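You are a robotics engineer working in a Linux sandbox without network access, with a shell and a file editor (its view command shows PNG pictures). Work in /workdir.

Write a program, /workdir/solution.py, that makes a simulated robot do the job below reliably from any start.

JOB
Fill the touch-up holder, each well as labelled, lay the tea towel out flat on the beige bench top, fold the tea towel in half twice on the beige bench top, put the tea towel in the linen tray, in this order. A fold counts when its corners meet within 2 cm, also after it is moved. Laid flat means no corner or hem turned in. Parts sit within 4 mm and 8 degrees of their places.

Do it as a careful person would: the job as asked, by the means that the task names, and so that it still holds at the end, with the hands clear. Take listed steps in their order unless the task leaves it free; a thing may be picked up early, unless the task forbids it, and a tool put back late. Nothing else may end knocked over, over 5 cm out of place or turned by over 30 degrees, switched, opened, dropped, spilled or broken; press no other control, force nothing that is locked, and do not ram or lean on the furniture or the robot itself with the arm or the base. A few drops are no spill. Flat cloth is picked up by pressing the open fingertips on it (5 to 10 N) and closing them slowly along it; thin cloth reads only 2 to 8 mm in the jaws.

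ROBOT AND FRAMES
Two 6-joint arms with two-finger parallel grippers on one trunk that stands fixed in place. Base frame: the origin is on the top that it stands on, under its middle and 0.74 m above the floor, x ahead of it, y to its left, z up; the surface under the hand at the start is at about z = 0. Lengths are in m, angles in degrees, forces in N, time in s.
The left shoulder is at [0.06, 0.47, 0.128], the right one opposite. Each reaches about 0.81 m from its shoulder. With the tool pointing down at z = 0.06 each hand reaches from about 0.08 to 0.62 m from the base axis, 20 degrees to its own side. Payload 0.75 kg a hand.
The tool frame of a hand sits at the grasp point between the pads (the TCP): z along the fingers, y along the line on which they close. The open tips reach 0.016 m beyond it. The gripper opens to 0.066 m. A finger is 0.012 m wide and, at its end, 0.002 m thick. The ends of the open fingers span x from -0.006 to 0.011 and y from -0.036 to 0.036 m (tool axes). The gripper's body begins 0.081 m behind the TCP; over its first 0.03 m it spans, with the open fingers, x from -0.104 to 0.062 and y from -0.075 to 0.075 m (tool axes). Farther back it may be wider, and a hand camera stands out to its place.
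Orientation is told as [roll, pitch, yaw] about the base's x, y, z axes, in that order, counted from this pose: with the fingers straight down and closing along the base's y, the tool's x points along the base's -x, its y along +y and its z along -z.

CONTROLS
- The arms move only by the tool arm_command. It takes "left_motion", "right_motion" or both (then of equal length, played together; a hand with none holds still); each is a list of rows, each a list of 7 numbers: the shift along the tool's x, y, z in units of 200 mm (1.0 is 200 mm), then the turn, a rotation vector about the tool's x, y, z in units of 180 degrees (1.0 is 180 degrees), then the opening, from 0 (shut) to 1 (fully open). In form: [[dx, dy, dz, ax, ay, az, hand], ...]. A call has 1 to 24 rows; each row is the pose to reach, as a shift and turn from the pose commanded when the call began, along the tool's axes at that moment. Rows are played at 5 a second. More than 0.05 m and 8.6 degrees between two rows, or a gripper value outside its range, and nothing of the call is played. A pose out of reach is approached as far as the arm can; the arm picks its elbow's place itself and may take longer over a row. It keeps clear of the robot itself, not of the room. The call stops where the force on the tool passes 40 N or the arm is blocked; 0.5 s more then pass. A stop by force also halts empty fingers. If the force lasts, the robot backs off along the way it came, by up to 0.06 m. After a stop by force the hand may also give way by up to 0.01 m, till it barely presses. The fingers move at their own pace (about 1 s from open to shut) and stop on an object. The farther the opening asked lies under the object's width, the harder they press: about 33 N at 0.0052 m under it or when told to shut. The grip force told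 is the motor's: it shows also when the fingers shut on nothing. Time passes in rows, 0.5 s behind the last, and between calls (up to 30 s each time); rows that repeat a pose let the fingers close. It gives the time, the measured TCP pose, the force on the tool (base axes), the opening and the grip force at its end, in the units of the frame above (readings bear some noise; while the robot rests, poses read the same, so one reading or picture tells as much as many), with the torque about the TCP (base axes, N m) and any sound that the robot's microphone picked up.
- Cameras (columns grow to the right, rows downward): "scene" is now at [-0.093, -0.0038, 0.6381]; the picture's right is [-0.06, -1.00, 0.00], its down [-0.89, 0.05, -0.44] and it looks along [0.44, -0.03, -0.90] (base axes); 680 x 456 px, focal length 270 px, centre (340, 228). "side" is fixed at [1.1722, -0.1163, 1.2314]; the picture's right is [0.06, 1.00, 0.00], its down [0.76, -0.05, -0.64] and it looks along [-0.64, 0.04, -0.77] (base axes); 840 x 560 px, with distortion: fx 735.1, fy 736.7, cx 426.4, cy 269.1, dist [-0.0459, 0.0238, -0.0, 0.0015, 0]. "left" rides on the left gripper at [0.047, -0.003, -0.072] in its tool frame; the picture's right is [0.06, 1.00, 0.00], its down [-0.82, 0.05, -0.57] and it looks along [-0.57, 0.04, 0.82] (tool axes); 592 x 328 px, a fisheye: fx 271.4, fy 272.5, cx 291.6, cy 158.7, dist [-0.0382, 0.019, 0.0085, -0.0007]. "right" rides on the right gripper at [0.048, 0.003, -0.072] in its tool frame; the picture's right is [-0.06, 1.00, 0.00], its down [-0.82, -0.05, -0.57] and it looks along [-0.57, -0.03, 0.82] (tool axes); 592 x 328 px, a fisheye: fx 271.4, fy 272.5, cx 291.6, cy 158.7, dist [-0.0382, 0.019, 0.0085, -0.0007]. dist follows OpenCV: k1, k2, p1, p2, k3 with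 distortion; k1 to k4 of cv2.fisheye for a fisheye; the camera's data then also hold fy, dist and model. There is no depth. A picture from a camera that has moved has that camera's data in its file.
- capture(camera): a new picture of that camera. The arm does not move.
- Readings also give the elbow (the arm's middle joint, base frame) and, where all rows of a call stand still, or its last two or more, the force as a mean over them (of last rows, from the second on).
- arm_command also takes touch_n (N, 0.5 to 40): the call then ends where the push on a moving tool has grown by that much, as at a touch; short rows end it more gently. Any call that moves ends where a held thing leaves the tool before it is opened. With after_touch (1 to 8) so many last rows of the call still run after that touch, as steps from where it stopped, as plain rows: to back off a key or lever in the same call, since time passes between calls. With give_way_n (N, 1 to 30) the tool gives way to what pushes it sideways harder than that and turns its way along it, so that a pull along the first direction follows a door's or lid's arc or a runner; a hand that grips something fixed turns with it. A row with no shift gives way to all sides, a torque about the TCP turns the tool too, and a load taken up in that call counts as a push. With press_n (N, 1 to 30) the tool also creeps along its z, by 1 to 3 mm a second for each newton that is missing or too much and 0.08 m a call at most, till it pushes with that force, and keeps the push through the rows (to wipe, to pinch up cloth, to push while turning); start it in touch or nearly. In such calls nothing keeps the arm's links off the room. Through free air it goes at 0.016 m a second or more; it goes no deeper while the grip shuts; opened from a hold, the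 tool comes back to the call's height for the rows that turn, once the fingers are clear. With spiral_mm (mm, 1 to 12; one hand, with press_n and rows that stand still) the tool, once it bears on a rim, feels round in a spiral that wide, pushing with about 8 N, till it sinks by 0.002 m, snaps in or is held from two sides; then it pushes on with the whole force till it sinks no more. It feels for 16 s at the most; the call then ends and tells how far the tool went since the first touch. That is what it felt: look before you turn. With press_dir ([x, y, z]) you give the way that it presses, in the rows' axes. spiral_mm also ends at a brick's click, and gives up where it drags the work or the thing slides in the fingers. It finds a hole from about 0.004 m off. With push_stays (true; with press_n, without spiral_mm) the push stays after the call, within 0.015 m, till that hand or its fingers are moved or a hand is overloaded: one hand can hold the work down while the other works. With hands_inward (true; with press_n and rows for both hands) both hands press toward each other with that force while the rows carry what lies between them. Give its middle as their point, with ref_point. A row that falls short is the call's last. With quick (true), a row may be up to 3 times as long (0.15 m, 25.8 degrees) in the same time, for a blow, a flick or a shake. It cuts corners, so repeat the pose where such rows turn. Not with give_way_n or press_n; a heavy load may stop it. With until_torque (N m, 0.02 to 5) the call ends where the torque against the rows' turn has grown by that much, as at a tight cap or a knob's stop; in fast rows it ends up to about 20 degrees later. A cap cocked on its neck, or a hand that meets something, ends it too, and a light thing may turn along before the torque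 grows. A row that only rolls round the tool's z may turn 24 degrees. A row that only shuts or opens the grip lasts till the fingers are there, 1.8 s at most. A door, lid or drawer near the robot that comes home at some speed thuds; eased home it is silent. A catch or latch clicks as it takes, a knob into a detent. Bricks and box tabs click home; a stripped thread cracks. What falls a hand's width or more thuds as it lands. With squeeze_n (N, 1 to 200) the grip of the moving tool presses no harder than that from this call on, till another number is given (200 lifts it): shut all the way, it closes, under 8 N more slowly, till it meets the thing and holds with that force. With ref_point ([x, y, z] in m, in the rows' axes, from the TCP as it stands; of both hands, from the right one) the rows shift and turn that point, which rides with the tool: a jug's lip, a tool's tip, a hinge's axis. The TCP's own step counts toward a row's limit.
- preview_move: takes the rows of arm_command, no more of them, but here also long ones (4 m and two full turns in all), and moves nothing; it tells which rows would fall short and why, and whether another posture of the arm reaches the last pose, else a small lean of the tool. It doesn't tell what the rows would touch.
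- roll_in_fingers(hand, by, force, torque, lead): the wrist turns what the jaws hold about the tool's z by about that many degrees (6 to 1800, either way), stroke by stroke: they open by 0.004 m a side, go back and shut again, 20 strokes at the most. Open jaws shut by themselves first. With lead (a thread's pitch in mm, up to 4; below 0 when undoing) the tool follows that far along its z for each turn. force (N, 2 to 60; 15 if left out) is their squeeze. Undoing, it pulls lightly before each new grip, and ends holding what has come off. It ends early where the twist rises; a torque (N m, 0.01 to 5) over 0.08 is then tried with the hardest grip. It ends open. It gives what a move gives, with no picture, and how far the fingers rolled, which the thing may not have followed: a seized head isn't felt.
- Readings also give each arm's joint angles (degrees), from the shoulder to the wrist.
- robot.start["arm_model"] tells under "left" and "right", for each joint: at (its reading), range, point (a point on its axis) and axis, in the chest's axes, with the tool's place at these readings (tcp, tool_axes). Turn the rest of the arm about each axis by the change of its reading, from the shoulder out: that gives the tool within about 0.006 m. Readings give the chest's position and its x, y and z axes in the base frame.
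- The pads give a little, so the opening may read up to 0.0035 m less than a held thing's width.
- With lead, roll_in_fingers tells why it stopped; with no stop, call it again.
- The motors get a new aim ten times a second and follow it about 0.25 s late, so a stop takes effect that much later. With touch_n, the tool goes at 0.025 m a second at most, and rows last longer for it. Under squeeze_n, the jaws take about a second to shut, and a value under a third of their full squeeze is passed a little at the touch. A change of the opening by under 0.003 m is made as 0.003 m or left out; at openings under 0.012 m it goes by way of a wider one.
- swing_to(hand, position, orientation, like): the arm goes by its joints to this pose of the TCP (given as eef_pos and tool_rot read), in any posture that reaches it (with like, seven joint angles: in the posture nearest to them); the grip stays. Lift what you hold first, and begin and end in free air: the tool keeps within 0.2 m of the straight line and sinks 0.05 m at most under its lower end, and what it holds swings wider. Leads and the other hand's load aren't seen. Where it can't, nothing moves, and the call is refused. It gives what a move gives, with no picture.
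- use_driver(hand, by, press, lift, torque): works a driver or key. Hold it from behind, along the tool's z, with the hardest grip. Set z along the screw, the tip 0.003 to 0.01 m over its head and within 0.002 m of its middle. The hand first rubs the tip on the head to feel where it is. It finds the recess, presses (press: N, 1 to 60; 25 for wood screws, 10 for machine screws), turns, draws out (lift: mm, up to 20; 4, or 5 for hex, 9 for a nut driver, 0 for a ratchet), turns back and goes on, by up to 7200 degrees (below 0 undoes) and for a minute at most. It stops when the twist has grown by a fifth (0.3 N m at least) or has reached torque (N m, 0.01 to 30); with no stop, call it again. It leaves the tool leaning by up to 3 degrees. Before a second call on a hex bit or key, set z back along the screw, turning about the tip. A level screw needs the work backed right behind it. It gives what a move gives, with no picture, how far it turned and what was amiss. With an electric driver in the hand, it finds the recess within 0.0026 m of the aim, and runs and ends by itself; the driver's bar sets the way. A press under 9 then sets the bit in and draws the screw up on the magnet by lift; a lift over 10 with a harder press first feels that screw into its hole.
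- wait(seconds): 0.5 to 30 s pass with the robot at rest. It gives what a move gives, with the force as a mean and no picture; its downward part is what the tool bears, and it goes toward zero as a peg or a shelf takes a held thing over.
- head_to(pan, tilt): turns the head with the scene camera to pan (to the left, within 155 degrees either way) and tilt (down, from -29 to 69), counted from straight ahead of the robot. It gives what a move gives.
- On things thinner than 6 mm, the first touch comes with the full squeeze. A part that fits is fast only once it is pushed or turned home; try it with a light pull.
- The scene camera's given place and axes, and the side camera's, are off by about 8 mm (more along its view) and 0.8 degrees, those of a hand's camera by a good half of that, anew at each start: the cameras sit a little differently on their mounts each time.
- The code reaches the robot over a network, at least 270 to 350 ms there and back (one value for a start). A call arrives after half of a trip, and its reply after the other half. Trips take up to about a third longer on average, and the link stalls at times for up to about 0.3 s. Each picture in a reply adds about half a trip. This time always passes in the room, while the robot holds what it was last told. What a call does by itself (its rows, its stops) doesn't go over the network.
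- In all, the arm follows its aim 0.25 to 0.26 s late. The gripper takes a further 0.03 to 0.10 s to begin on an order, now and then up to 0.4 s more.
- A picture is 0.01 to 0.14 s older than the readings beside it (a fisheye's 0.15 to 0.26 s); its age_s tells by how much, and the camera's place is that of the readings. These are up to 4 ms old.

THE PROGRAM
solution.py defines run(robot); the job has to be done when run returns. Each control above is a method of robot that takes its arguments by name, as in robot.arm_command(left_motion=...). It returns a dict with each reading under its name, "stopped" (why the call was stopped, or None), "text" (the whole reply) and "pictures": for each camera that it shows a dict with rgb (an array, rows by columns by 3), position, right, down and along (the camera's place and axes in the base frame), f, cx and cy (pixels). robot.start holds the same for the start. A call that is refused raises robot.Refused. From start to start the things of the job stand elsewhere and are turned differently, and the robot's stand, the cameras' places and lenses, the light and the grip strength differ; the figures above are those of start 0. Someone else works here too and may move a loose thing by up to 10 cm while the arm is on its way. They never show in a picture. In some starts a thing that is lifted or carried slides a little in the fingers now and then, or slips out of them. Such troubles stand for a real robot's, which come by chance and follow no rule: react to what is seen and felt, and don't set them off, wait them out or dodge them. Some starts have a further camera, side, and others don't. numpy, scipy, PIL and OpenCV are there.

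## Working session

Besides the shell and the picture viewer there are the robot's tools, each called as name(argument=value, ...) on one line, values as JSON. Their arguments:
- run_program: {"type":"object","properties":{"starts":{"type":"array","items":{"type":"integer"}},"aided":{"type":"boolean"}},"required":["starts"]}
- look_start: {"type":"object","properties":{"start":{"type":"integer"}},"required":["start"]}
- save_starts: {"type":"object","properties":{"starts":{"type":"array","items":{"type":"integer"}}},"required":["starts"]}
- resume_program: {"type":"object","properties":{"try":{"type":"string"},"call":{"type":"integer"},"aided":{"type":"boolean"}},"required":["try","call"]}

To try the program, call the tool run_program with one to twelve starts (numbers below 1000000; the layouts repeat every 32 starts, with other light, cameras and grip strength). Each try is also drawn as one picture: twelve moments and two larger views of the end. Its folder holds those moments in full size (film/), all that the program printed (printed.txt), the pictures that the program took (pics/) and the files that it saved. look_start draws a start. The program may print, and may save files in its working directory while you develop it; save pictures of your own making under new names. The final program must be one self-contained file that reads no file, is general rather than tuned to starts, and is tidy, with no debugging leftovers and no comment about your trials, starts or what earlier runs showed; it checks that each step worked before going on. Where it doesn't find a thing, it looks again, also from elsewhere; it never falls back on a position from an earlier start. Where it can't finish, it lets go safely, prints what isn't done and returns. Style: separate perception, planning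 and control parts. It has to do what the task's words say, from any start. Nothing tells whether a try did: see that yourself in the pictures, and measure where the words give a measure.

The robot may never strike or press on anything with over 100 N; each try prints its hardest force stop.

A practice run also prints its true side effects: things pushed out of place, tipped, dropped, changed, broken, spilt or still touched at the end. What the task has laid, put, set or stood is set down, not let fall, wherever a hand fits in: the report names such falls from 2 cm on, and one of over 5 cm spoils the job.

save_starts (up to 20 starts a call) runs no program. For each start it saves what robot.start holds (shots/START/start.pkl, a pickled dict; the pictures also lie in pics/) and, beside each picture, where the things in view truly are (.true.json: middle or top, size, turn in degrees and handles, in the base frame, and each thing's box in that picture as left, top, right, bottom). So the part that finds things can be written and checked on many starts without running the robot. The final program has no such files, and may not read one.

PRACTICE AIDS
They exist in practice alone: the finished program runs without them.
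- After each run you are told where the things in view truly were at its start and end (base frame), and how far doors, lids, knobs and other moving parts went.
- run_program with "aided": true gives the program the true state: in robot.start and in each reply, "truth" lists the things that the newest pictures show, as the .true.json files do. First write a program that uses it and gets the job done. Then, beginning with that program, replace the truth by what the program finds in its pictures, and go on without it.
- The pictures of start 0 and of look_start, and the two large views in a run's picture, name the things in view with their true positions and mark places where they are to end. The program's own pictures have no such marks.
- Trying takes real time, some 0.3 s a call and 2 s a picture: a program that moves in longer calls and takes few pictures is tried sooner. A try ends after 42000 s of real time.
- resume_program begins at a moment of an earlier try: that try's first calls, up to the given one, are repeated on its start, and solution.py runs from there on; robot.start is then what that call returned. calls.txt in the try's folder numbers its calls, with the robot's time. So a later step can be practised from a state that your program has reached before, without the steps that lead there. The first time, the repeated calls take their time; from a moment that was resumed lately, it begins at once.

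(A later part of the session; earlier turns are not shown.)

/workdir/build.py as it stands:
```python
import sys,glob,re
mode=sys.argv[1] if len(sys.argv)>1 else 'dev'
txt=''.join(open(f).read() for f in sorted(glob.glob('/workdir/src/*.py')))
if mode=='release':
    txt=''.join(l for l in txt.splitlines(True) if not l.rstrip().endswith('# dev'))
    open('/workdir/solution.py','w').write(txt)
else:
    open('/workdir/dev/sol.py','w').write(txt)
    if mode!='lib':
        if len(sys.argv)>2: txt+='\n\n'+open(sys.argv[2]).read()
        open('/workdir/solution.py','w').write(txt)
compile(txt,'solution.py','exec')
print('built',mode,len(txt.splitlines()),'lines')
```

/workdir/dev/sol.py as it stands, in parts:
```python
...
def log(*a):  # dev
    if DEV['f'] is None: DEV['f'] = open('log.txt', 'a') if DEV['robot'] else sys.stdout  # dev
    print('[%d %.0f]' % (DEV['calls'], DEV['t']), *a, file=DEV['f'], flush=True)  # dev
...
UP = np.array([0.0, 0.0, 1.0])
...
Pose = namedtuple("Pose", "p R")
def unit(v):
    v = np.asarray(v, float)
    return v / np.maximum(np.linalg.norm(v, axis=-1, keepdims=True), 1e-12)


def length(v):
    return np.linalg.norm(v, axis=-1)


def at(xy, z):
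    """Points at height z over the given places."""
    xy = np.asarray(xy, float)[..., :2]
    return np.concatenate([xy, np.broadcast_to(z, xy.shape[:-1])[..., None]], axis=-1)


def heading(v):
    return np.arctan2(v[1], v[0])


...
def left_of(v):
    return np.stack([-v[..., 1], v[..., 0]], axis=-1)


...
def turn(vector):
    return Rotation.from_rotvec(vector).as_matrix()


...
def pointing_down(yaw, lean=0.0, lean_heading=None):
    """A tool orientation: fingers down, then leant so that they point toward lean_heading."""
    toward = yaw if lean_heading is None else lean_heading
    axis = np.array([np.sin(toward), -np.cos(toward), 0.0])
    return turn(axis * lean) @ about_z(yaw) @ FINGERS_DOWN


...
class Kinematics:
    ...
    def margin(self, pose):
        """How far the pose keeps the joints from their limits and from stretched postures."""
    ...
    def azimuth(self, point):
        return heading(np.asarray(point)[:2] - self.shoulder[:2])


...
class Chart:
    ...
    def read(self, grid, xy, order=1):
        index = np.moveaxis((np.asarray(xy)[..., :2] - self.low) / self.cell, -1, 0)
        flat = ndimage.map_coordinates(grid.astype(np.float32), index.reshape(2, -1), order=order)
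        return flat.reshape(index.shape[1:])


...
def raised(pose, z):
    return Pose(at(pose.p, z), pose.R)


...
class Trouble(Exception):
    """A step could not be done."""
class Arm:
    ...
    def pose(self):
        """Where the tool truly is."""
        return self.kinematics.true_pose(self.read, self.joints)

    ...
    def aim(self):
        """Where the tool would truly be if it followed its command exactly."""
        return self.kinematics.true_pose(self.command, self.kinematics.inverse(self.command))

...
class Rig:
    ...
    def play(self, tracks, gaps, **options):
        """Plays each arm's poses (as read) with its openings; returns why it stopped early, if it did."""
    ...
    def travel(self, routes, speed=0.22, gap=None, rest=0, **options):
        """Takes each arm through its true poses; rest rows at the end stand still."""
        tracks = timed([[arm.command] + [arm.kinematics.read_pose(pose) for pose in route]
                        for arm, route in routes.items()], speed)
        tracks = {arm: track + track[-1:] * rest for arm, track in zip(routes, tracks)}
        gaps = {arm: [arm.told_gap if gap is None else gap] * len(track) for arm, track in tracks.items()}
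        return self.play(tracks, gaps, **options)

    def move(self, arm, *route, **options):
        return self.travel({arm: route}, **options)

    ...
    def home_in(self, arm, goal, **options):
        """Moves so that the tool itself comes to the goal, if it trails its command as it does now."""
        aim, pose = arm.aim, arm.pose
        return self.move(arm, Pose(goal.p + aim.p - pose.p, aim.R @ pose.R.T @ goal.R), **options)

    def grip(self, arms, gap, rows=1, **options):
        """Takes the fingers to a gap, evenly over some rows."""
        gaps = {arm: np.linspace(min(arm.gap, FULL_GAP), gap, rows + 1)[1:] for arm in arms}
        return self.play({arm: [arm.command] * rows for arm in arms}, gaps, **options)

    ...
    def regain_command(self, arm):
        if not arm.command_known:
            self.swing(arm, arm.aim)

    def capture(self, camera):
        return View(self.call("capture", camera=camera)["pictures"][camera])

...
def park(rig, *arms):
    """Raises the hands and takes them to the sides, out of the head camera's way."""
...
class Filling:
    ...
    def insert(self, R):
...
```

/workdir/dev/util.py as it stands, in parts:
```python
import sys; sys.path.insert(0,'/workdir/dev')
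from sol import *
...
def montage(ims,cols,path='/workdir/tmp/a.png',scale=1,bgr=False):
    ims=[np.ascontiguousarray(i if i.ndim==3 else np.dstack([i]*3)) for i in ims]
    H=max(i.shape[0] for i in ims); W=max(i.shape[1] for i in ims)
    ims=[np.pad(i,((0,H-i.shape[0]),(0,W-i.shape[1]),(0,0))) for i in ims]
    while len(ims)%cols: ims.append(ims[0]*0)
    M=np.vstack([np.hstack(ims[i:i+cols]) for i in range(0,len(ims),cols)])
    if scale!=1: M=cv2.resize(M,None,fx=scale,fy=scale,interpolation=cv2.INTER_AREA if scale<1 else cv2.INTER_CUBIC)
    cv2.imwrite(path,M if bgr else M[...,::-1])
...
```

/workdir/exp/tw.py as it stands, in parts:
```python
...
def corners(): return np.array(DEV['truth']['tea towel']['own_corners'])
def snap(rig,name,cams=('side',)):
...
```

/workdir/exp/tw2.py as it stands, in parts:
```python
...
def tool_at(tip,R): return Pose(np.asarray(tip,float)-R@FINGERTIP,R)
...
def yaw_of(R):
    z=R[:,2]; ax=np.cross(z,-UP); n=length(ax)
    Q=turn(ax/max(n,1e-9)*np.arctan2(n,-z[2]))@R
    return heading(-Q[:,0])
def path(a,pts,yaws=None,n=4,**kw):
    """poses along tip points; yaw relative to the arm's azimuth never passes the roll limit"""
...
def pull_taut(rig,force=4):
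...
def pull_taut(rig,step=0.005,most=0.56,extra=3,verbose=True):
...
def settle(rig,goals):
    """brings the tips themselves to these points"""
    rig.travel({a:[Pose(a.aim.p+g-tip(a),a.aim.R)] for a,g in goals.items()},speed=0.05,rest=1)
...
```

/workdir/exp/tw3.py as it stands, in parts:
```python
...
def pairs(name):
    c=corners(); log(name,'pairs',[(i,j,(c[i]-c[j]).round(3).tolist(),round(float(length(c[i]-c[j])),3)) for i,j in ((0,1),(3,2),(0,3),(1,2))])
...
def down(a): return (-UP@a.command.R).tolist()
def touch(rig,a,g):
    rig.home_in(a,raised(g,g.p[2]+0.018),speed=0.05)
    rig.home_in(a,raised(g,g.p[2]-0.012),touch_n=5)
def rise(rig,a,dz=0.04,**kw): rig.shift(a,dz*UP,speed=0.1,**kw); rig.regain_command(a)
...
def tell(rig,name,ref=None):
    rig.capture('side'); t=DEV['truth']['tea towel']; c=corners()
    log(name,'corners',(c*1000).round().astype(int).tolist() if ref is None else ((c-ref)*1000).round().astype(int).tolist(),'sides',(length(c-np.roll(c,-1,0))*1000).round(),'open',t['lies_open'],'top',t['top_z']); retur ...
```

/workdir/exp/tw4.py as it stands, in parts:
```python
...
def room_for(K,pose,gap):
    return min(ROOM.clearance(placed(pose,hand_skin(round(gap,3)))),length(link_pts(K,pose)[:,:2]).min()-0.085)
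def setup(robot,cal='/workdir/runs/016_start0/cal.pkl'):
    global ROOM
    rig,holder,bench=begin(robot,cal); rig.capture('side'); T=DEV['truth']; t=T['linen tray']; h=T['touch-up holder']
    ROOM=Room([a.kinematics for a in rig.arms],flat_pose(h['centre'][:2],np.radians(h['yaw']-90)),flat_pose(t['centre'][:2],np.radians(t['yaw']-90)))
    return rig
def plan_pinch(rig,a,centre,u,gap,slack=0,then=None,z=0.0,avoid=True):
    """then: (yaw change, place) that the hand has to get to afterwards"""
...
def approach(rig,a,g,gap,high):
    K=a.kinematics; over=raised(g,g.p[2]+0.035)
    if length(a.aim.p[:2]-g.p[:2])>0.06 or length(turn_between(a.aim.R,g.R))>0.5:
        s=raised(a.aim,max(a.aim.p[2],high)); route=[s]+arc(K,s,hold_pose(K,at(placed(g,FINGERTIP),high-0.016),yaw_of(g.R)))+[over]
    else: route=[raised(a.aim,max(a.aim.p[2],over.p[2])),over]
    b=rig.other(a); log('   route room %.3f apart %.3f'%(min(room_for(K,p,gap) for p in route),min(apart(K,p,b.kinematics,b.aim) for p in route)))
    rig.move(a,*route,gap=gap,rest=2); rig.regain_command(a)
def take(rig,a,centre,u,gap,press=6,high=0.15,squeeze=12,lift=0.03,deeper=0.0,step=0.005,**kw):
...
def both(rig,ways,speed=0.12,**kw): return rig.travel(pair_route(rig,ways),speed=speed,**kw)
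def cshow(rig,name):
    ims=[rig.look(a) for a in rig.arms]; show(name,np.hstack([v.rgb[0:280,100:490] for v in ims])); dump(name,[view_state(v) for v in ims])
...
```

```bash
cd /workdir && d=$(ls -d runs/* | tail -1); echo $d; grep -v "stopped in row\|pinch plan" $d/log.txt | cut -c1-250; cat > dev/sm.py <<'EOF'
import sys,glob,cv2,numpy as np
sys.path.insert(0,'/workdir/dev')
from util import montage
# usage: sm.py run cols scale side|hand [filters]
ims=[]; run=sys.argv[1] if sys.argv[1]!='last' else sorted(glob.glob('/workdir/runs/*'))[-1].split('/')[-1]
for f in sorted(glob.glob(f'/workdir/runs/{run}/v*.jpg')):
    if len(sys.argv)>5 and not any(k in f.split('/')[-1] for k in sys.argv[5:]): continue
    im=cv2.imread(f); side=im.shape[:2]==(440,550)
    if side!=(sys.argv[4]!='hand'): continue
    if side: im=im[110:380,130:440] if sys.argv[4]=='side' else im[40:420,20:440]
    im=np.clip(im*1.3,0,255).astype(np.uint8); cv2.putText(im,f.split('/')[-1][:-4],(3,16),0,0.5,(0,255,255),1); ims.append(im)
montage(ims,int(sys.argv[2]),bgr=True,scale=float(sys.argv[3]))
EOF
python3 dev/sm.py last 3 1.3 side
```

```text
runs/033_start0
[2 0]    plan left [0.4235 0.1699] dev/lean/roll [ 0.  0. -6.] room 0.012 apart 0.216
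[2 0]    route room 0.020 apart 0.210
[9 703]    take left try 0 gap 0.048 -> 0.0022 0.0022 z0 0.0 at [ 5. -0.  0.]
[10 703]    plan right [0.1978 0.1942] dev/lean/roll [  0.  35. -37.] room 0.016 apart 0.126
[10 703]    route room 0.015 apart 0.021
[17 720]    take right try 0 gap 0.048 -> 0.0024 0.0024 z0 5.2 at [2. 3. 4.]
[18 720]    pair route apart, room [0.0465 0.0068]
[21 727] f1hang [[0.221, -0.178, 0.063], [0.215, 0.1, 0.051], [0.192, 0.087, 0.432], [0.183, -0.142, 0.43]] open 0.1 top 0.463 sides [0.278 0.382 0.229 0.371] diag [0.455 0.451]
[21 727]    pair route apart, room [0.0991 0.0853]
[23 733] f1half [[0.235, -0.184, 0.002], [0.182, 0.074, 0.001], [0.425, 0.094, 0.155], [0.444, -0.153, 0.158]] open 0.59 top 0.186 sides [0.263 0.288 0.248 0.263] diag [0.37  0.381]
[23 733]    bottom hem [0.182 0.074] [ 0.235 -0.184] heading 11.6
[23 733]    pair route apart, room [0.0533 0.1476]
[25 737] f1over [[0.235, -0.184, 0.002], [0.18, 0.074, 0.001], [0.242, 0.074, 0.075], [0.305, -0.169, 0.081]] open 0.44 top 0.107 sides [0.264 0.097 0.251 0.107] diag [0.268 0.285]
[27 737]    bottom hem [0.18  0.074] [ 0.235 -0.184]
[27 737]    pair route apart, room [0.0499 0.1085]
[30 743] f1down [[0.234, -0.185, 0.001], [0.177, 0.073, 0.001], [0.203, 0.065, 0.021], [0.27, -0.175, 0.02]] open 0.44 top 0.051 sides [0.264 0.034 0.249 0.042] diag [0.253 0.266]
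[32 743]    tips off [array([-1.,  0., -5.]), array([ 0., -0., -2.])]
[38 754] f1 [[0.234, -0.185, 0.001], [0.177, 0.073, 0.001], [0.199, 0.081, 0.024], [0.263, -0.181, 0.016]] open 0.44 top 0.039 sides [0.264 0.033 0.27  0.033] diag [0.269 0.269]
[38 754] f1 pairs [(0, 1, [0.057, -0.258, 0.0], 0.264), (3, 2, [0.064, -0.262, -0.008], 0.27), (0, 3, [-0.029, -0.004, -0.015], 0.033), (1, 2, [-0.022, -0.008, -0.023], 0.033)]
```

View /workdir/tmp/a.png

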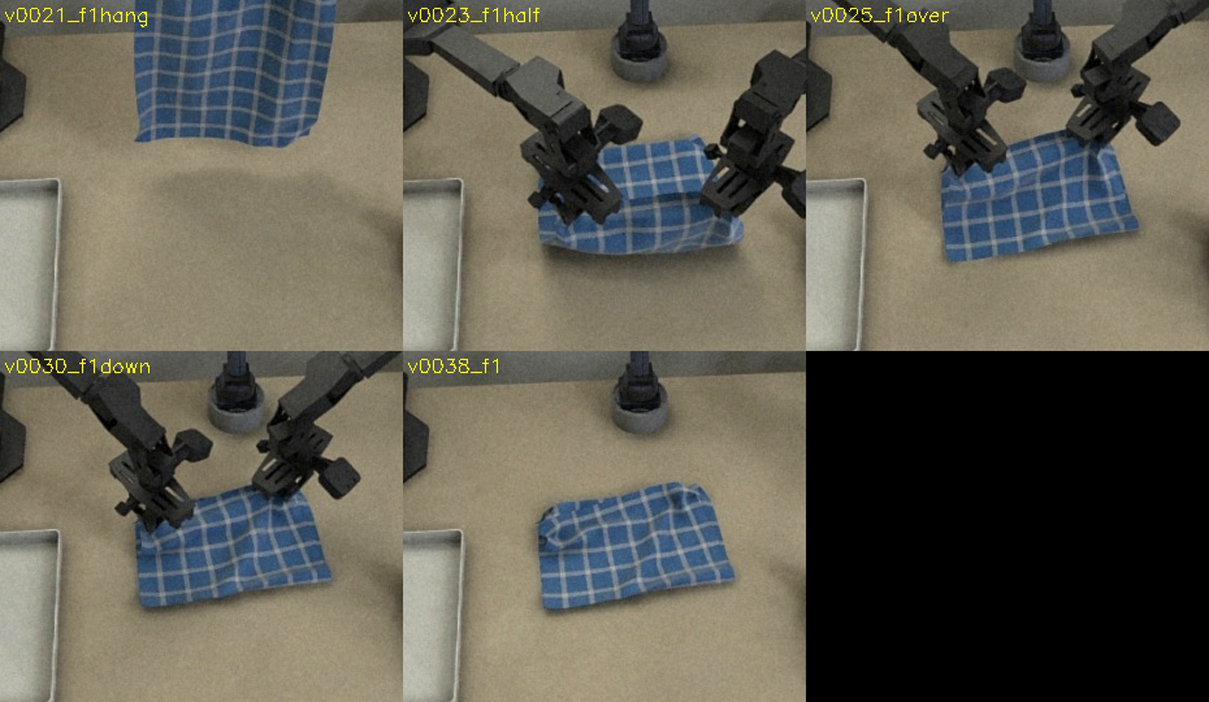

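```bash
cd /workdir && python3 dev/sm.py last 1 1.5 hand
```

```text
(no output)
```

View /workdir/tmp/a.png

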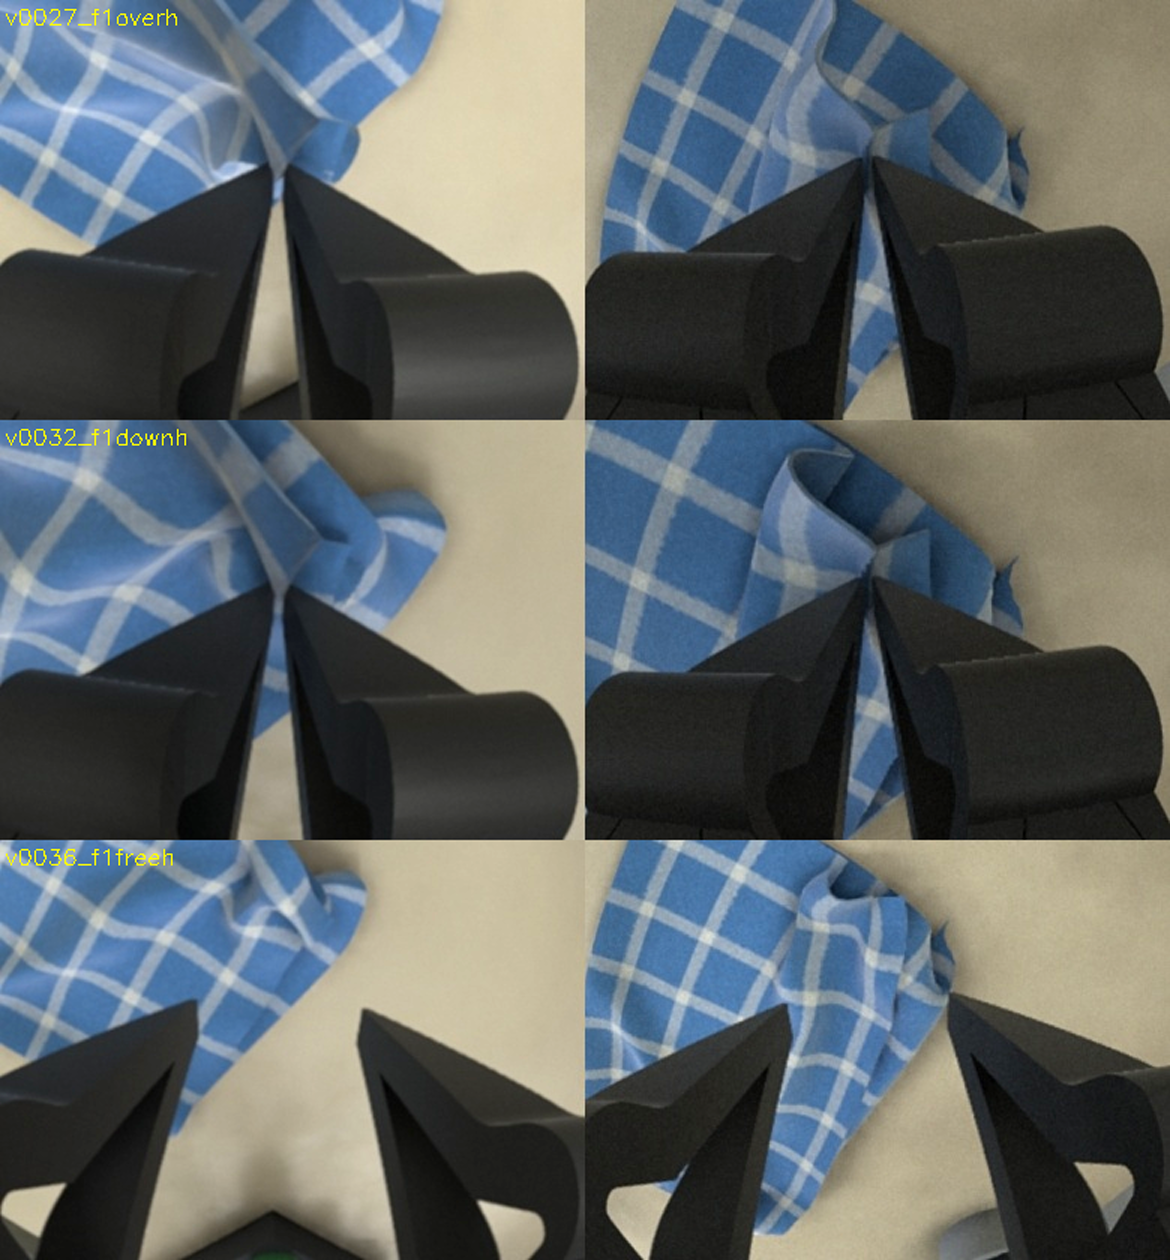

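```bash
cd /workdir && cat >> exp/tw4.py <<'EOF'
def arc_poses(a,p0,p1,R0,T,tilt,yaw=0.0,height=0.85,z1=0.015,least=0.0):
    """tip from p0 to p1 over an arc; the fingers end pointing back toward the fold by tilt"""
    f=unit((p1-p0)[:2]); span=length((p1-p0)[:2]); out=[]; y0=yaw_of(R0); K=a.kinematics
    for t in T:
        p=at(p0[:2]+f*span*(1-np.cos(np.pi*t))/2,z1+0.015*(1-t)+height*span/2*np.sin(np.pi*t))
        R=pointing_down(y0+yaw*t,tilt*max(0,2*t-0.8)/1.2,heading(-f)); az=K.azimuth(p); ax=np.array([np.sin(az),-np.cos(az),0])
        for lean in np.arange(least,1.5,0.02):
            g=tool_at(p,turn(ax*lean)@R)
            if K.margin(g)>0.12: break
        else: raise Trouble('reach %s %s'%(a.side,p))
        out.append(g)
    log('   arc',a.side,'room %.3f'%min(room_for(K,g,0.0) for g in out)); return out
def sweep(rig,a,crease,outward,r=0.02,z=0.005,start=150):
    g=plan_pinch(rig,a,crease,outward,0.0,slack=0,z=z,avoid=False); o=at(outward,0)
    P=lambda ang,rr=r: Pose(g.p+rr*(np.cos(ang)*o+np.sin(ang)*UP),g.R)
    s=P(np.radians(start),r*1.5); rig.move(a,raised(a.aim,max(a.aim.p[2],0.075)),raised(s,0.075),gap=0.0,rest=3); rig.regain_command(a)
    rig.home_in(a,s,speed=0.06); e=a.aim.p-a.pose.p
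    rig.move(a,*[Pose(P(t).p+e,g.R) for t in np.radians([start,120,90,60,30])],speed=0.04)
    rig.home_in(a,Pose(P(0).p-0.012*UP+0.004*o,g.R),touch_n=5); rig.grip([a],0.0,rows=3,press_n=5,press_dir=down(a)); rise(rig,a,0.07)
EOF
cat > exp/e21.py <<'EOF'
exec(open('/workdir/exp/tw4.py').read())
def run(robot):
    rig=setup(robot); L,R=rig.arms; P={}; out,gap,side=0.005,0.045,0.022; M={}
    for a,i,j,k in ((L,2,3,1),(R,1,0,2)):
        rig.capture('side'); c=corners()[:,:2]; u=unit(c[j]-c[i]); v=unit(c[k]-c[i])
        P[a]=take(rig,a,c[i]+(out+gap/2)*u+side*v,u,gap,deeper=0.004*u,lift=0.02)
    rig.capture('side'); c=corners()[:,:2]; routes={}; G={}; half=pull_taut(rig,step=0.003,extra=0.002); rig.capture('side'); c=corners()[:,:2]
    v=unit(c[3]-c[0]); f=-left_of(v); m=(c[0]+c[3])/2; log('half',half)
    for a,s in ((L,1),(R,-1)):
        G[a]=at(m+(out+gap/2+0.006)*f+s*half*v,0.015); routes[a]=arc_poses(a,tip(a),G[a],a.aim.R,np.linspace(0.1,1,10),np.radians(45))
    rig.travel({a:r[:5] for a,r in routes.items()},speed=0.1); snap(rig,'mid')
    rig.travel({a:r[5:] for a,r in routes.items()},speed=0.1,rest=1); settle(rig,G); snap(rig,'down'); cshow(rig,'down')
    rig.grip([L,R],0.014,rows=3); rig.travel({a:[Pose(a.aim.p-0.03*a.aim.R[:,2],a.aim.R)] for a in rig.arms},speed=0.05); cshow(rig,'free'); snap(rig,'free'); pairs('free')
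    for a,i,s in ((L,3,1),(R,0,-1)):
        c=corners()[:,:2]; sweep(rig,a,c[i]+(out+gap/2)*f-s*0.014*v,-f); rig.capture('side'); pairs('swept')
    cshow(rig,'swept'); park(rig,L,R); snap(rig,'end')
EOF
python3 build.py dev exp/e21.py
cat > dev/lg.sh <<'EOF'
#!/bin/bash
cd /workdir; d=$(ls -d runs/* | tail -1); echo $d; grep -v "stopped in row\|pinch plan" $d/log.txt | cut -c1-${1:-250}; tail -5 $d/printed.txt | cut -c1-300
EOF
chmod +x dev/lg.sh
```

```text
built dev 1679 lines
```

resume_program(try="runs/031_start0", call=371, aided=true)

```text
start 0: the program ran to its end; ended at 770 s after 55 calls; force stops 0; side effects: none; picture: runs/034_start0/film.png
truly, at the start (base frame, m): cleaner bottle middle [0.035, 0.133, 0.053], turned -175.0 degrees; swab tube middle [0.122, 0.154, 0.043], turned -133.0 degrees; cavity paint pot middle [0.221, 0.215, 0.03], turned 92.0 degrees; primer pot middle [0.304, 0.379, 0.03], turned -76.0 degrees; thinner bottle middle [0.389, 0.181, 0.04], turned 47.0 degrees; polish jar middle [0.181, 0.385, 0.028], turned 116.0 degrees; grease pot middle [0.268, 0.461, 0.028], turned -78.0 degrees; brush tube middle [0.024, 0.278, 0.043], turned 170.0 degrees; sanding paste pot middle [0.326, 0.313, 0.028], turned -26.0 degrees; tea towel middle [0.434, -0.061, 0.021], its own corners [[0.446, -0.108, 0.002], [0.314, -0.132, 0.01], [0.495, 0.01, 0.03], [0.559, -0.116, 0.001]], 22% lying open; beige bench top top [0.26, -0.02, 0.0], turned 90.0 degrees; tray top [0.41, -0.415, 0.004], turned 90.0 degrees; touch-up holder middle [0.475, 0.32, 0.016], turned 90.0 degrees; linen tray middle [0.41, -0.415, 0.015], turned 90.0 degrees
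truly, at the end (base frame, m): cleaner bottle middle [0.403, 0.261, 0.059], turned -161.0 degrees; swab tube middle [0.402, 0.322, 0.049], turned -78.0 degrees; cavity paint pot middle [0.402, 0.383, 0.036], turned 136.0 degrees; primer pot middle [0.464, 0.262, 0.036], turned -83.0 degrees; thinner bottle middle [0.463, 0.321, 0.046], turned 38.0 degrees; polish jar middle [0.465, 0.382, 0.034], turned 139.0 degrees; grease pot middle [0.525, 0.261, 0.034], turned -100.0 degrees; brush tube middle [0.526, 0.321, 0.049], turned -106.0 degrees; sanding paste pot middle [0.526, 0.382, 0.034], turned -5.0 degrees; tea towel middle [0.237, -0.023, 0.002], its own corners [[0.178, -0.235, 0.001], [0.213, -0.238, 0.008], [0.217, 0.194, 0.004], [0.179, 0.193, 0.001]], 47% lying open; beige bench top top [0.26, -0.02, 0.0], turned 90.0 degrees; tray top [0.41, -0.415, 0.004], turned 90.0 degrees; linen tray middle [0.41, -0.415, 0.015], turned 90.0 degrees; touch-up holder middle [0.469, 0.322, 0.016], turned 90.0 degrees; steel parts dish middle [0.12, 0.81, 0.191], turned 90.0 degrees
```

```bash
cd /workdir && dev/lg.sh; python3 dev/sm.py last 4 1.15 side; cp tmp/a.png tmp/b.png; python3 dev/sm.py last 2 0.9 hand; python3 -c "
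import cv2,numpy as np
a=cv2.imread('tmp/a.png'); b=cv2.imread('tmp/b.png'); W=max(a.shape[1],b.shape[1])
cv2.imwrite('tmp/a.png',np.vstack([np.pad(i,((0,0),(0,W-i.shape[1]),(0,0))) for i in (b,a)]))"
```

```text
runs/034_start0
[3 0]    plan left [0.4193 0.1713] dev/lean/roll [  0.  -5. -51.] room 0.012 apart 0.198
[3 0]    route room 0.022 apart 0.197
[10 704]    take left try 0 gap 0.045 -> 0.0025 0.0024 z0 0.5 at [ 2. -3.  0.]
[11 704]    plan right [ 0.417  -0.2049] dev/lean/roll [ 0.  0. 53.] room 0.053 apart 0.206
[11 704]    route room 0.083 apart 0.193
[18 719]    take right try 0 gap 0.045 -> 0.0025 0.0025 z0 3.4 at [3. 2. 3.]
[22 724]    pull [0.381 0.386 0.388] [-2.9 -1.7  1.6]
[23 724] half 0.1941116663899016
[23 724]    arc left room 0.023
[23 724]    arc right room 0.069
[25 727] mid [[0.183, -0.236, 0.001], [0.332, -0.232, 0.083], [0.329, 0.201, 0.08], [0.177, 0.197, 0.002]] open 0.54 top 0.111 sides [0.17  0.433 0.171 0.433] diag [0.467 0.463]
[28 732] down [[0.182, -0.235, 0.001], [0.237, -0.231, 0.014], [0.23, 0.199, 0.012], [0.186, 0.197, 0.002]] open 0.47 top 0.03 sides [0.057 0.43  0.045 0.432] diag [0.437 0.431]
[35 737] free [[0.182, -0.235, 0.001], [0.221, -0.235, 0.009], [0.221, 0.193, 0.004], [0.183, 0.193, 0.001]] open 0.46 top 0.03 sides [0.04  0.428 0.038 0.428] diag [0.43 0.43]
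[35 737] free pairs [(0, 1, [-0.039, 0.0, -0.008], 0.04), (3, 2, [-0.038, 0.0, -0.003], 0.038), (0, 3, [-0.001, -0.428, 0.0], 0.428), (1, 2, [0.0, -0.428, 0.005], 0.428)]
[35 737]    plan left [0.2107 0.1794] dev/lean/roll [  0.   0. -27.] room 0.106 apart 0.257
[43 751] swept pairs [(0, 1, [-0.038, 0.001, -0.007], 0.039), (3, 2, [-0.038, -0.001, -0.003], 0.038), (0, 3, [0.003, -0.428, 0.0], 0.428), (1, 2, [0.003, -0.43, 0.004], 0.43)]
[43 751]    plan right [ 0.2093 -0.2206] dev/lean/roll [ 0.  0. 32.] room 0.060 apart 0.238
[51 764] swept pairs [(0, 1, [-0.035, 0.003, -0.007], 0.036), (3, 2, [-0.038, -0.001, -0.003], 0.038), (0, 3, [-0.001, -0.428, 0.0], 0.428), (1, 2, [-0.004, -0.432, 0.004], 0.432)]
[55 769] end [[0.178, -0.235, 0.001], [0.213, -0.238, 0.008], [0.217, 0.194, 0.004], [0.179, 0.193, 0.001]] open 0.47 top 0.011 sides [0.036 0.432 0.038 0.428] diag [0.431 0.432]
```

View /workdir/tmp/a.png

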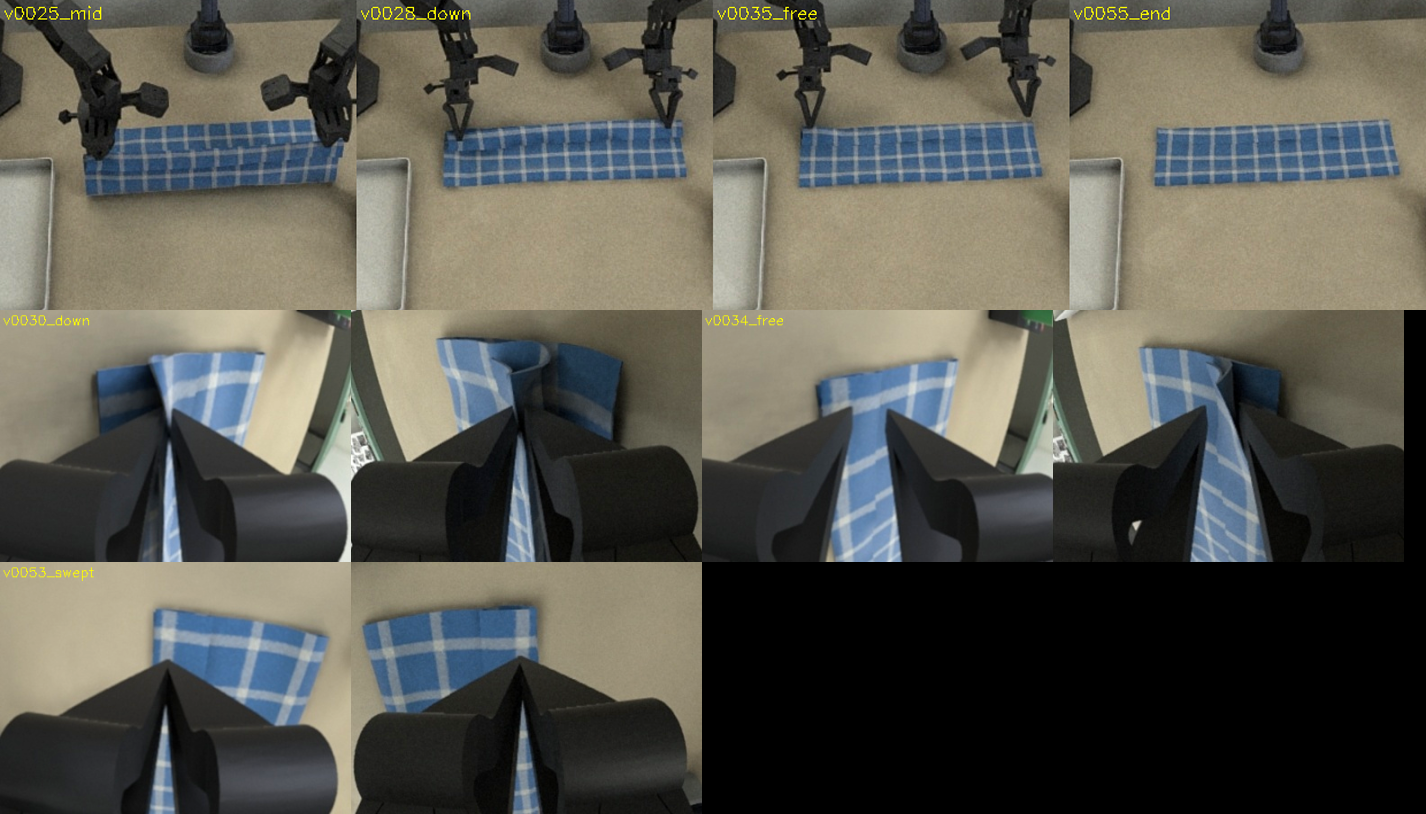

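```bash
cd /workdir && cat > dev/t21.py <<'EOF'
from util import *
R='/workdir/runs/034_start0/'
ims=[]
for n in ('d0030_down','d0034_free','d0053_swept'):
    vs=pickle.load(open(R+n+'.pkl','rb'))
    for v in vs:
        im=v['rgb'][20:200,170:420]; im=np.clip(im*(200/np.percentile(im,97)),0,255).astype(np.uint8)
        ims.append(cv2.resize(im,None,fx=2,fy=2,interpolation=cv2.INTER_CUBIC))
ims=[ims[i] for i in (0,2,4,1,3,5)]
for n in ('v0028_down','v0035_free','v0055_end'):
    im=cv2.imread(R+n+'.jpg')[195:285,190:315,::-1]; ims.append(cv2.resize(np.clip(im*1.6,0,255).astype(np.uint8),None,fx=4,fy=4,interpolation=cv2.INTER_CUBIC))
montage(ims,3)
EOF
cd dev && python3 t21.py
```

```text
(no output)
```

View /workdir/tmp/a.png

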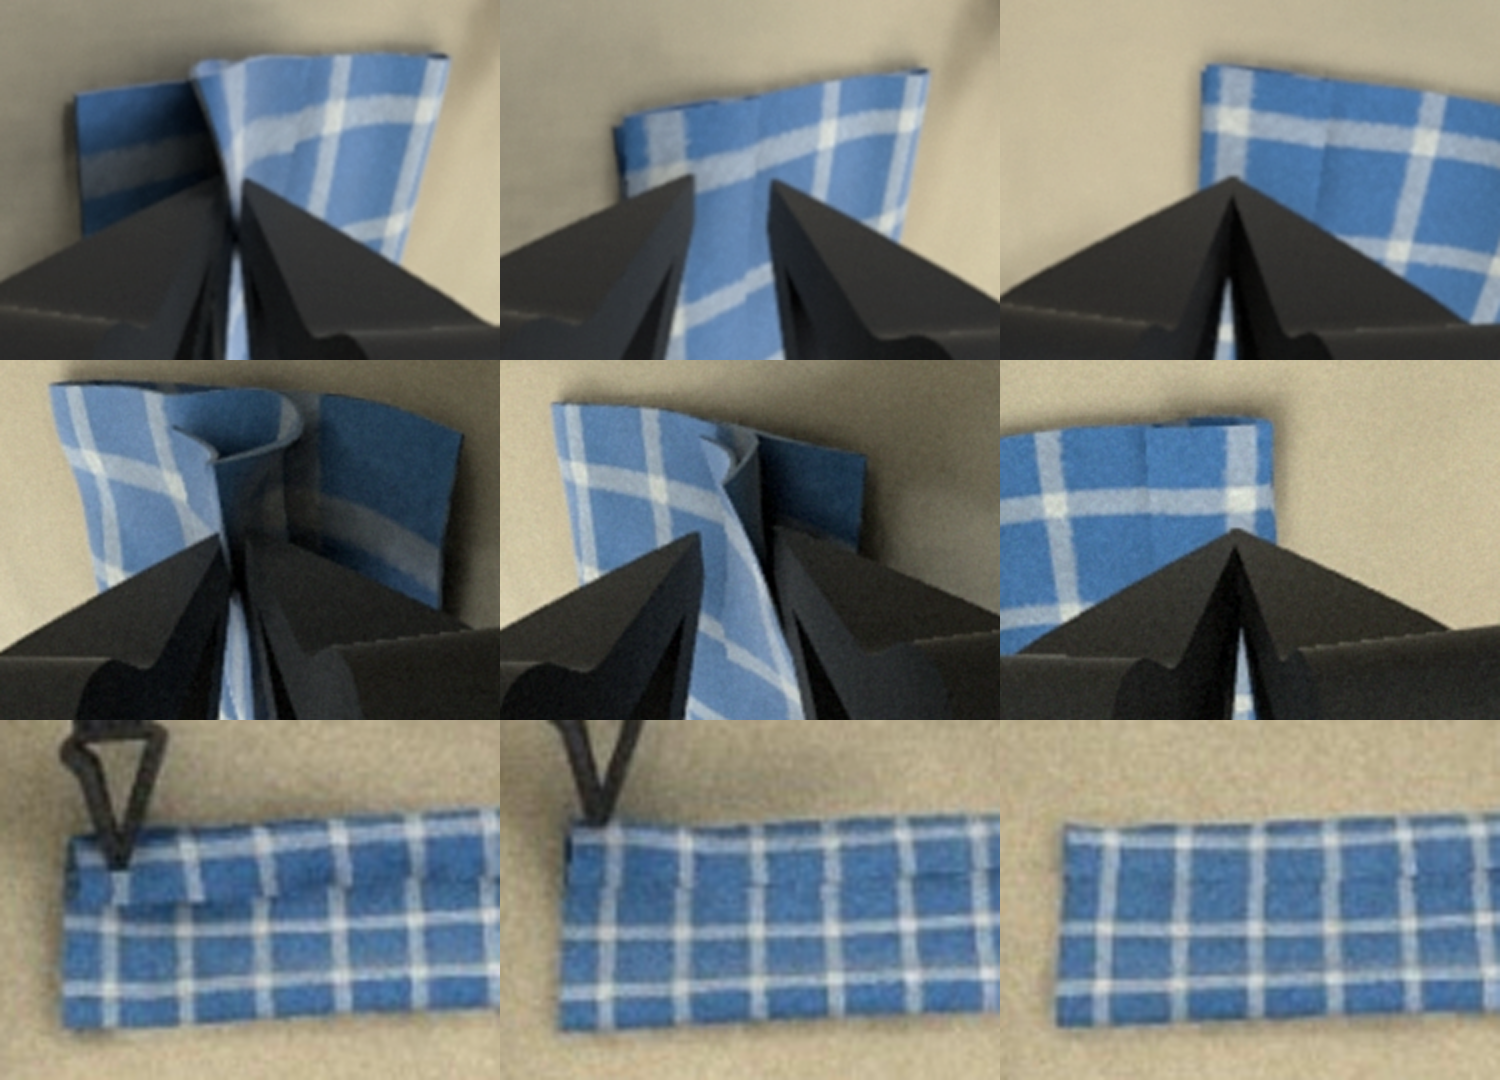

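```bash
cd /workdir && cat >> exp/tw4.py <<'EOF'
def press_drag(rig,moves,press=2,n=5,gap=None):
    """moves: arm -> shift; the arms are in touch"""
    tr={a:[Pose(a.command.p+at(v,0)*k/n,a.command.R) for k in range(1,n+1)] for a,v in moves.items()}
    a=next(iter(moves)); return rig.play(tr,{a:[a.told_gap if gap is None else gap]*n for a in moves},press_n=press,**({} if len(moves)>1 else dict(press_dir=down(a))))
def land(rig,a,spot,u,gap=0.0,high=0.075,z=0.0,**kw):
    g=plan_pinch(rig,a,spot,u,gap,z=z,**kw); approach(rig,a,g,gap,high); touch(rig,a,g); return g
EOF
cat > exp/e22.py <<'EOF'
exec(open('/workdir/exp/tw4.py').read())
def run(robot):
    rig=setup(robot); L,R=rig.arms; P={}; out,gap,side=0.005,0.045,0.022; M={}
    for a,i,j,k in ((L,2,3,1),(R,1,0,2)):
        rig.capture('side'); c=corners()[:,:2]; u=unit(c[j]-c[i]); v=unit(c[k]-c[i])
        P[a]=take(rig,a,c[i]+(out+gap/2)*u+side*v,u,gap,deeper=0.004*u,lift=0.02)
    rig.capture('side'); c=corners()[:,:2]; routes={}; G={}; half=pull_taut(rig,step=0.003,extra=0.002); rig.capture('side'); c=corners()[:,:2]
    v=unit(c[3]-c[0]); f=-left_of(v); m=(c[0]+c[3])/2; log('half',half)
    for a,s in ((L,1),(R,-1)):
        G[a]=at(m+(out+gap/2+0.024)*f+s*half*v,0.015); routes[a]=arc_poses(a,tip(a),G[a],a.aim.R,np.linspace(0.1,1,10),np.radians(0))
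    rig.travel(routes,speed=0.1,rest=1); settle(rig,G); c=tell(rig,'down'); cshow(rig,'down')
    rig.grip([L,R],0.05,rows=5); c=tell(rig,'opened'); cshow(rig,'opened'); rig.travel({a:[raised(a.aim,0.08)] for a in rig.arms},speed=0.05); snap(rig,'free'); c=tell(rig,'free')
    for press in (1,4):
        a,i,s=(L,2,1) if press==1 else (R,1,-1)
        c=tell(rig,'before'); land(rig,a,c[i,:2]-0.007*f-s*0.015*v,f,z=0.004); c=tell(rig,'landed',c)
        for k in range(4):
            press_drag(rig,{a:-0.012*f},press); tell(rig,'dragged %d %s'%(press,tip(a)),c)
        rise(rig,a,0.07); tell(rig,'up',c); snap(rig,'up')
    cshow(rig,'end')
EOF
python3 build.py dev exp/e22.py
cat > dev/both.sh <<'EOF'
#!/bin/bash
cd /workdir; python3 dev/sm.py last ${1:-4} ${2:-1.15} side; cp tmp/a.png tmp/b.png; python3 dev/sm.py last 2 0.9 hand; python3 -c "
import cv2,numpy as np
a=cv2.imread('tmp/a.png'); b=cv2.imread('tmp/b.png'); W=max(a.shape[1],b.shape[1])
cv2.imwrite('tmp/a.png',np.vstack([np.pad(i,((0,0),(0,W-i.shape[1]),(0,0))) for i in (b,a)]))"
EOF
chmod +x dev/both.sh
```

```text
built dev 1682 lines
```

resume_program(try="runs/031_start0", call=371, aided=true)

```text
start 0: the program ran to its end; ended at 785 s after 71 calls; force stops 0; side effects: none; picture: runs/035_start0/film.png
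truly, at the start (base frame, m): cleaner bottle middle [0.035, 0.133, 0.053], turned -175.0 degrees; swab tube middle [0.122, 0.154, 0.043], turned -133.0 degrees; cavity paint pot middle [0.221, 0.215, 0.03], turned 92.0 degrees; primer pot middle [0.304, 0.379, 0.03], turned -76.0 degrees; thinner bottle middle [0.389, 0.181, 0.04], turned 47.0 degrees; polish jar middle [0.181, 0.385, 0.028], turned 116.0 degrees; grease pot middle [0.268, 0.461, 0.028], turned -78.0 degrees; brush tube middle [0.024, 0.278, 0.043], turned 170.0 degrees; sanding paste pot middle [0.326, 0.313, 0.028], turned -26.0 degrees; tea towel middle [0.434, -0.061, 0.021], its own corners [[0.446, -0.108, 0.002], [0.314, -0.132, 0.01], [0.495, 0.01, 0.03], [0.559, -0.116, 0.001]], 22% lying open; beige bench top top [0.26, -0.02, 0.0], turned 90.0 degrees; tray top [0.41, -0.415, 0.004], turned 90.0 degrees; touch-up holder middle [0.475, 0.32, 0.016], turned 90.0 degrees; linen tray middle [0.41, -0.415, 0.015], turned 90.0 degrees
truly, at the end (base frame, m): cleaner bottle middle [0.403, 0.261, 0.059], turned -161.0 degrees; swab tube middle [0.402, 0.322, 0.049], turned -78.0 degrees; cavity paint pot middle [0.402, 0.383, 0.036], turned 136.0 degrees; primer pot middle [0.464, 0.262, 0.036], turned -83.0 degrees; thinner bottle middle [0.463, 0.321, 0.046], turned 38.0 degrees; polish jar middle [0.465, 0.382, 0.034], turned 139.0 degrees; grease pot middle [0.525, 0.261, 0.034], turned -100.0 degrees; brush tube middle [0.526, 0.321, 0.049], turned -106.0 degrees; sanding paste pot middle [0.526, 0.382, 0.034], turned -5.0 degrees; tea towel middle [0.208, -0.024, 0.004], its own corners [[0.132, -0.227, 0.001], [0.208, -0.236, 0.009], [0.208, 0.189, 0.004], [0.136, 0.185, 0.002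]], 45% lying open; beige bench top top [0.26, -0.02, 0.0], turned 90.0 degrees; tray top [0.41, -0.415, 0.004], turned 90.0 degrees; linen tray middle [0.41, -0.415, 0.015], turned 90.0 degrees; touch-up holder middle [0.469, 0.322, 0.016], turned 90.0 degrees
```

```bash
cd /workdir && dev/lg.sh | grep -v "plan\|route"; dev/both.sh 3 1.4
```

```text
runs/035_start0
[10 704]    take left try 0 gap 0.045 -> 0.0027 0.0024 z0 0.4 at [ 1. -3.  0.]
[18 720]    take right try 0 gap 0.045 -> 0.0025 0.0025 z0 3.2 at [3. 3. 3.]
[22 725]    pull [0.381 0.385 0.388] [-2.7 -1.1  2. ]
[23 725] half 0.193996571480905
[23 725]    arc left room 0.022
[23 725]    arc right room 0.065
[26 731] down corners [[173, -234, 1], [255, -234, 6], [249, 194, 5], [174, 190, 2]] sides [ 82. 428.  75. 424.] open 0.45 top 0.035
[30 739] opened corners [[173, -234, 1], [256, -232, 8], [245, 192, 4], [172, 190, 2]] sides [ 83. 424.  73. 424.] open 0.45 top 0.037
[34 743] free [[0.173, -0.234, 0.001], [0.256, -0.232, 0.008], [0.245, 0.192, 0.004], [0.172, 0.19, 0.002]] open 0.45 top 0.037 sides [0.083 0.424 0.073 0.424] diag [0.432 0.43 ]
[35 743] free corners [[173, -234, 1], [256, -232, 8], [245, 192, 4], [172, 190, 2]] sides [ 83. 424.  73. 424.] open 0.45 top 0.037
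[36 743] before corners [[173, -234, 1], [256, -232, 8], [245, 192, 4], [172, 190, 2]] sides [ 83. 424.  73. 424.] open 0.45 top 0.037
[40 749] landed corners [[0, 0, 0], [0, 0, 0], [1, -1, -2], [2, -1, 0]] sides [ 83. 423.  72. 423.] open 0.45 top 0.037
[42 752] dragged 1 [0.2317 0.1749 0.0018] corners [[0, 0, 0], [0, 0, 0], [-8, -1, 0], [-9, -3, 0]] sides [ 83. 422.  73. 420.] open 0.44 top 0.037
[44 754] dragged 1 [0.2185 0.1752 0.0018] corners [[0, 0, 0], [1, 1, 0], [-21, -1, 0], [-22, -5, 0]] sides [ 84. 422.  73. 419.] open 0.45 top 0.036
[46 756] dragged 1 [0.2068 0.1755 0.0017] corners [[3, -1, 0], [4, 2, 0], [-33, 0, 0], [-34, -7, 0]] sides [ 84. 424.  74. 419.] open 0.45 top 0.036
[48 759] dragged 1 [0.1952 0.1752 0.0015] corners [[7, -4, 0], [7, 4, 0], [-45, -1, 0], [-46, -9, 0]] sides [ 84. 423.  74. 421.] open 0.46 top 0.036
[51 762] up corners [[7, -4, 0], [7, 4, 0], [-49, 0, 2], [-47, -10, 0]] sides [ 84. 424.  71. 420.] open 0.46 top 0.036
[52 762] up [[0.18, -0.238, 0.001], [0.263, -0.228, 0.008], [0.197, 0.191, 0.004], [0.127, 0.179, 0.002]] open 0.46 top 0.036 sides [0.084 0.424 0.071 0.42 ] diag [0.429 0.429]
[53 762] before corners [[180, -238, 1], [263, -228, 8], [197, 191, 4], [127, 179, 2]] sides [ 84. 424.  71. 420.] open 0.46 top 0.036
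[57 769] landed corners [[1, 0, 0], [-2, -5, 0], [1, 0, 0], [0, 0, 0]] sides [ 80. 429.  72. 420.] open 0.46 top 0.02
[59 772] dragged 4 [ 0.2489 -0.21    0.0029] corners [[-8, 5, 0], [-9, 1, -1], [0, 0, 0], [0, 0, 0]] sides [ 79. 426.  72. 415.] open 0.45 top 0.02
[61 774] dragged 4 [ 0.2367 -0.2109  0.0029] corners [[-21, 7, 0], [-22, 1, -1], [2, -1, 0], [2, 1, 0]] sides [ 79. 424.  72. 412.] open 0.45 top 0.02
[63 776] dragged 4 [ 0.2241 -0.2115  0.003 ] corners [[-33, 10, 0], [-36, 1, 0], [5, -1, 0], [5, 3, 0]] sides [ 77. 423.  71. 410.] open 0.45 top 0.02
[65 779] dragged 4 [ 0.2125 -0.2117  0.0028] corners [[-46, 12, 0], [-49, 0, 0], [8, -1, 0], [8, 5, 0]] sides [ 78. 423.  71. 410.] open 0.45 top 0.02
[68 782] up corners [[-49, 11, 0], [-53, -3, 1], [10, -2, 0], [9, 6, 0]] sides [ 77. 425.  72. 412.] open 0.45 top 0.02
[69 782] up [[0.132, -0.227, 0.001], [0.208, -0.236, 0.009], [0.208, 0.189, 0.004], [0.136, 0.185, 0.002]] open 0.45 top 0.02 sides [0.077 0.425 0.072 0.412] diag [0.423 0.427]
```

```bash
cd /workdir && cat >> exp/tw4.py <<'EOF'
def pull(rig,step=0.003,extra=0.003,most=0.5):
    L,R=rig.arms; lags=[]; ds=[]
    while length(tip(L)-tip(R))<most:
        u=unit((tip(L)-tip(R))*[1,1,0])
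        rig.travel({a:[Pose(a.aim.p+s*step*u,a.aim.R)] for a,s in ((L,1),(R,-1))},speed=0.03,rest=1)
        ds.append(length(tip(L)-tip(R))); lags.append((L.command.p-L.read.p)@u-(R.command.p-R.read.p)@u)
        if min(L.gap,R.gap)<0.0006: log(np.round(ds,3),np.round(lags,4)*1000); snap(rig,'lost'); raise Trouble('lost')
        if len(lags)>2 and lags[-1]-min(lags[1:])>extra: break
    log('   pull',np.round(ds,3),np.round(lags,4)*1000); return ds[-1]
def middle_lift(rig,spots,u,half,shift,name,gap=0.053,squeeze=12,press=6,tilt=0.0,order=None,taut=0.002):
    """spots: arm -> pinch place on the fold line; u: the way the fold edge is led in the end; shift: where the fold edge ends, along u"""
    L,R=rig.arms; P={}; rig.capture('side'); c0=corners()
    for a in order or rig.arms:
        P[a]=take(rig,a,spots[a](),u,gap,lift=0.02,squeeze=squeeze,press=press); tell(rig,'  after pinch',c0)
    cshow(rig,name+'pinched'); U=at(u,0); m=(P[L]+P[R])/2; e=unit(P[L]-P[R])*(length(P[L]-P[R])+taut)/2
    W=lambda s,z:(at(m+e+s*U,z),at(m-e+s*U,z))
    both(rig,[W(0,0.06),W(0,half*0.6),W(shift-half*0.8,half+0.025)],speed=0.1,rest=3); tell(rig,'  lifted'); d=pull(rig); snap(rig,name+'hang'); pairs(name+'hang')
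    e=unit(e)*(d+taut)/2; s0=shift-half-0.005
    both(rig,[W(s0,half+0.005),W(s0+0.05,half-0.035),W(shift-0.035,0.035),W(shift,0.016)],speed=0.08,rest=1); snap(rig,name+'down'); cshow(rig,name+'down')
    rig.grip([L,R],0.03,rows=4); rig.travel({a:[raised(a.aim,0.10)] for a in rig.arms},speed=0.08); cshow(rig,name+'free'); park(rig,L,R); snap(rig,name); pairs(name)
EOF
cat > exp/e23.py <<'EOF'
exec(open('/workdir/exp/tw4.py').read())
def run(robot):
    rig=setup(robot); L,R=rig.arms
    def axes():
        c=corners()[:,:2]; v=unit(c[3]-c[0]); return c,v,-left_of(v)
    def near(): c,v,f=axes(); return (c[0]+c[3])/2+0.015*f-0.002*v
    def far(): c,v,f=axes(); return (c[1]+c[2])/2-0.010*f
    c,v,f=axes()
    middle_lift(rig,{L:far,R:near},v,0.2175,0.11,'f1',order=[R,L])
EOF
python3 build.py dev exp/e23.py
```

```text
built dev 1672 lines
```

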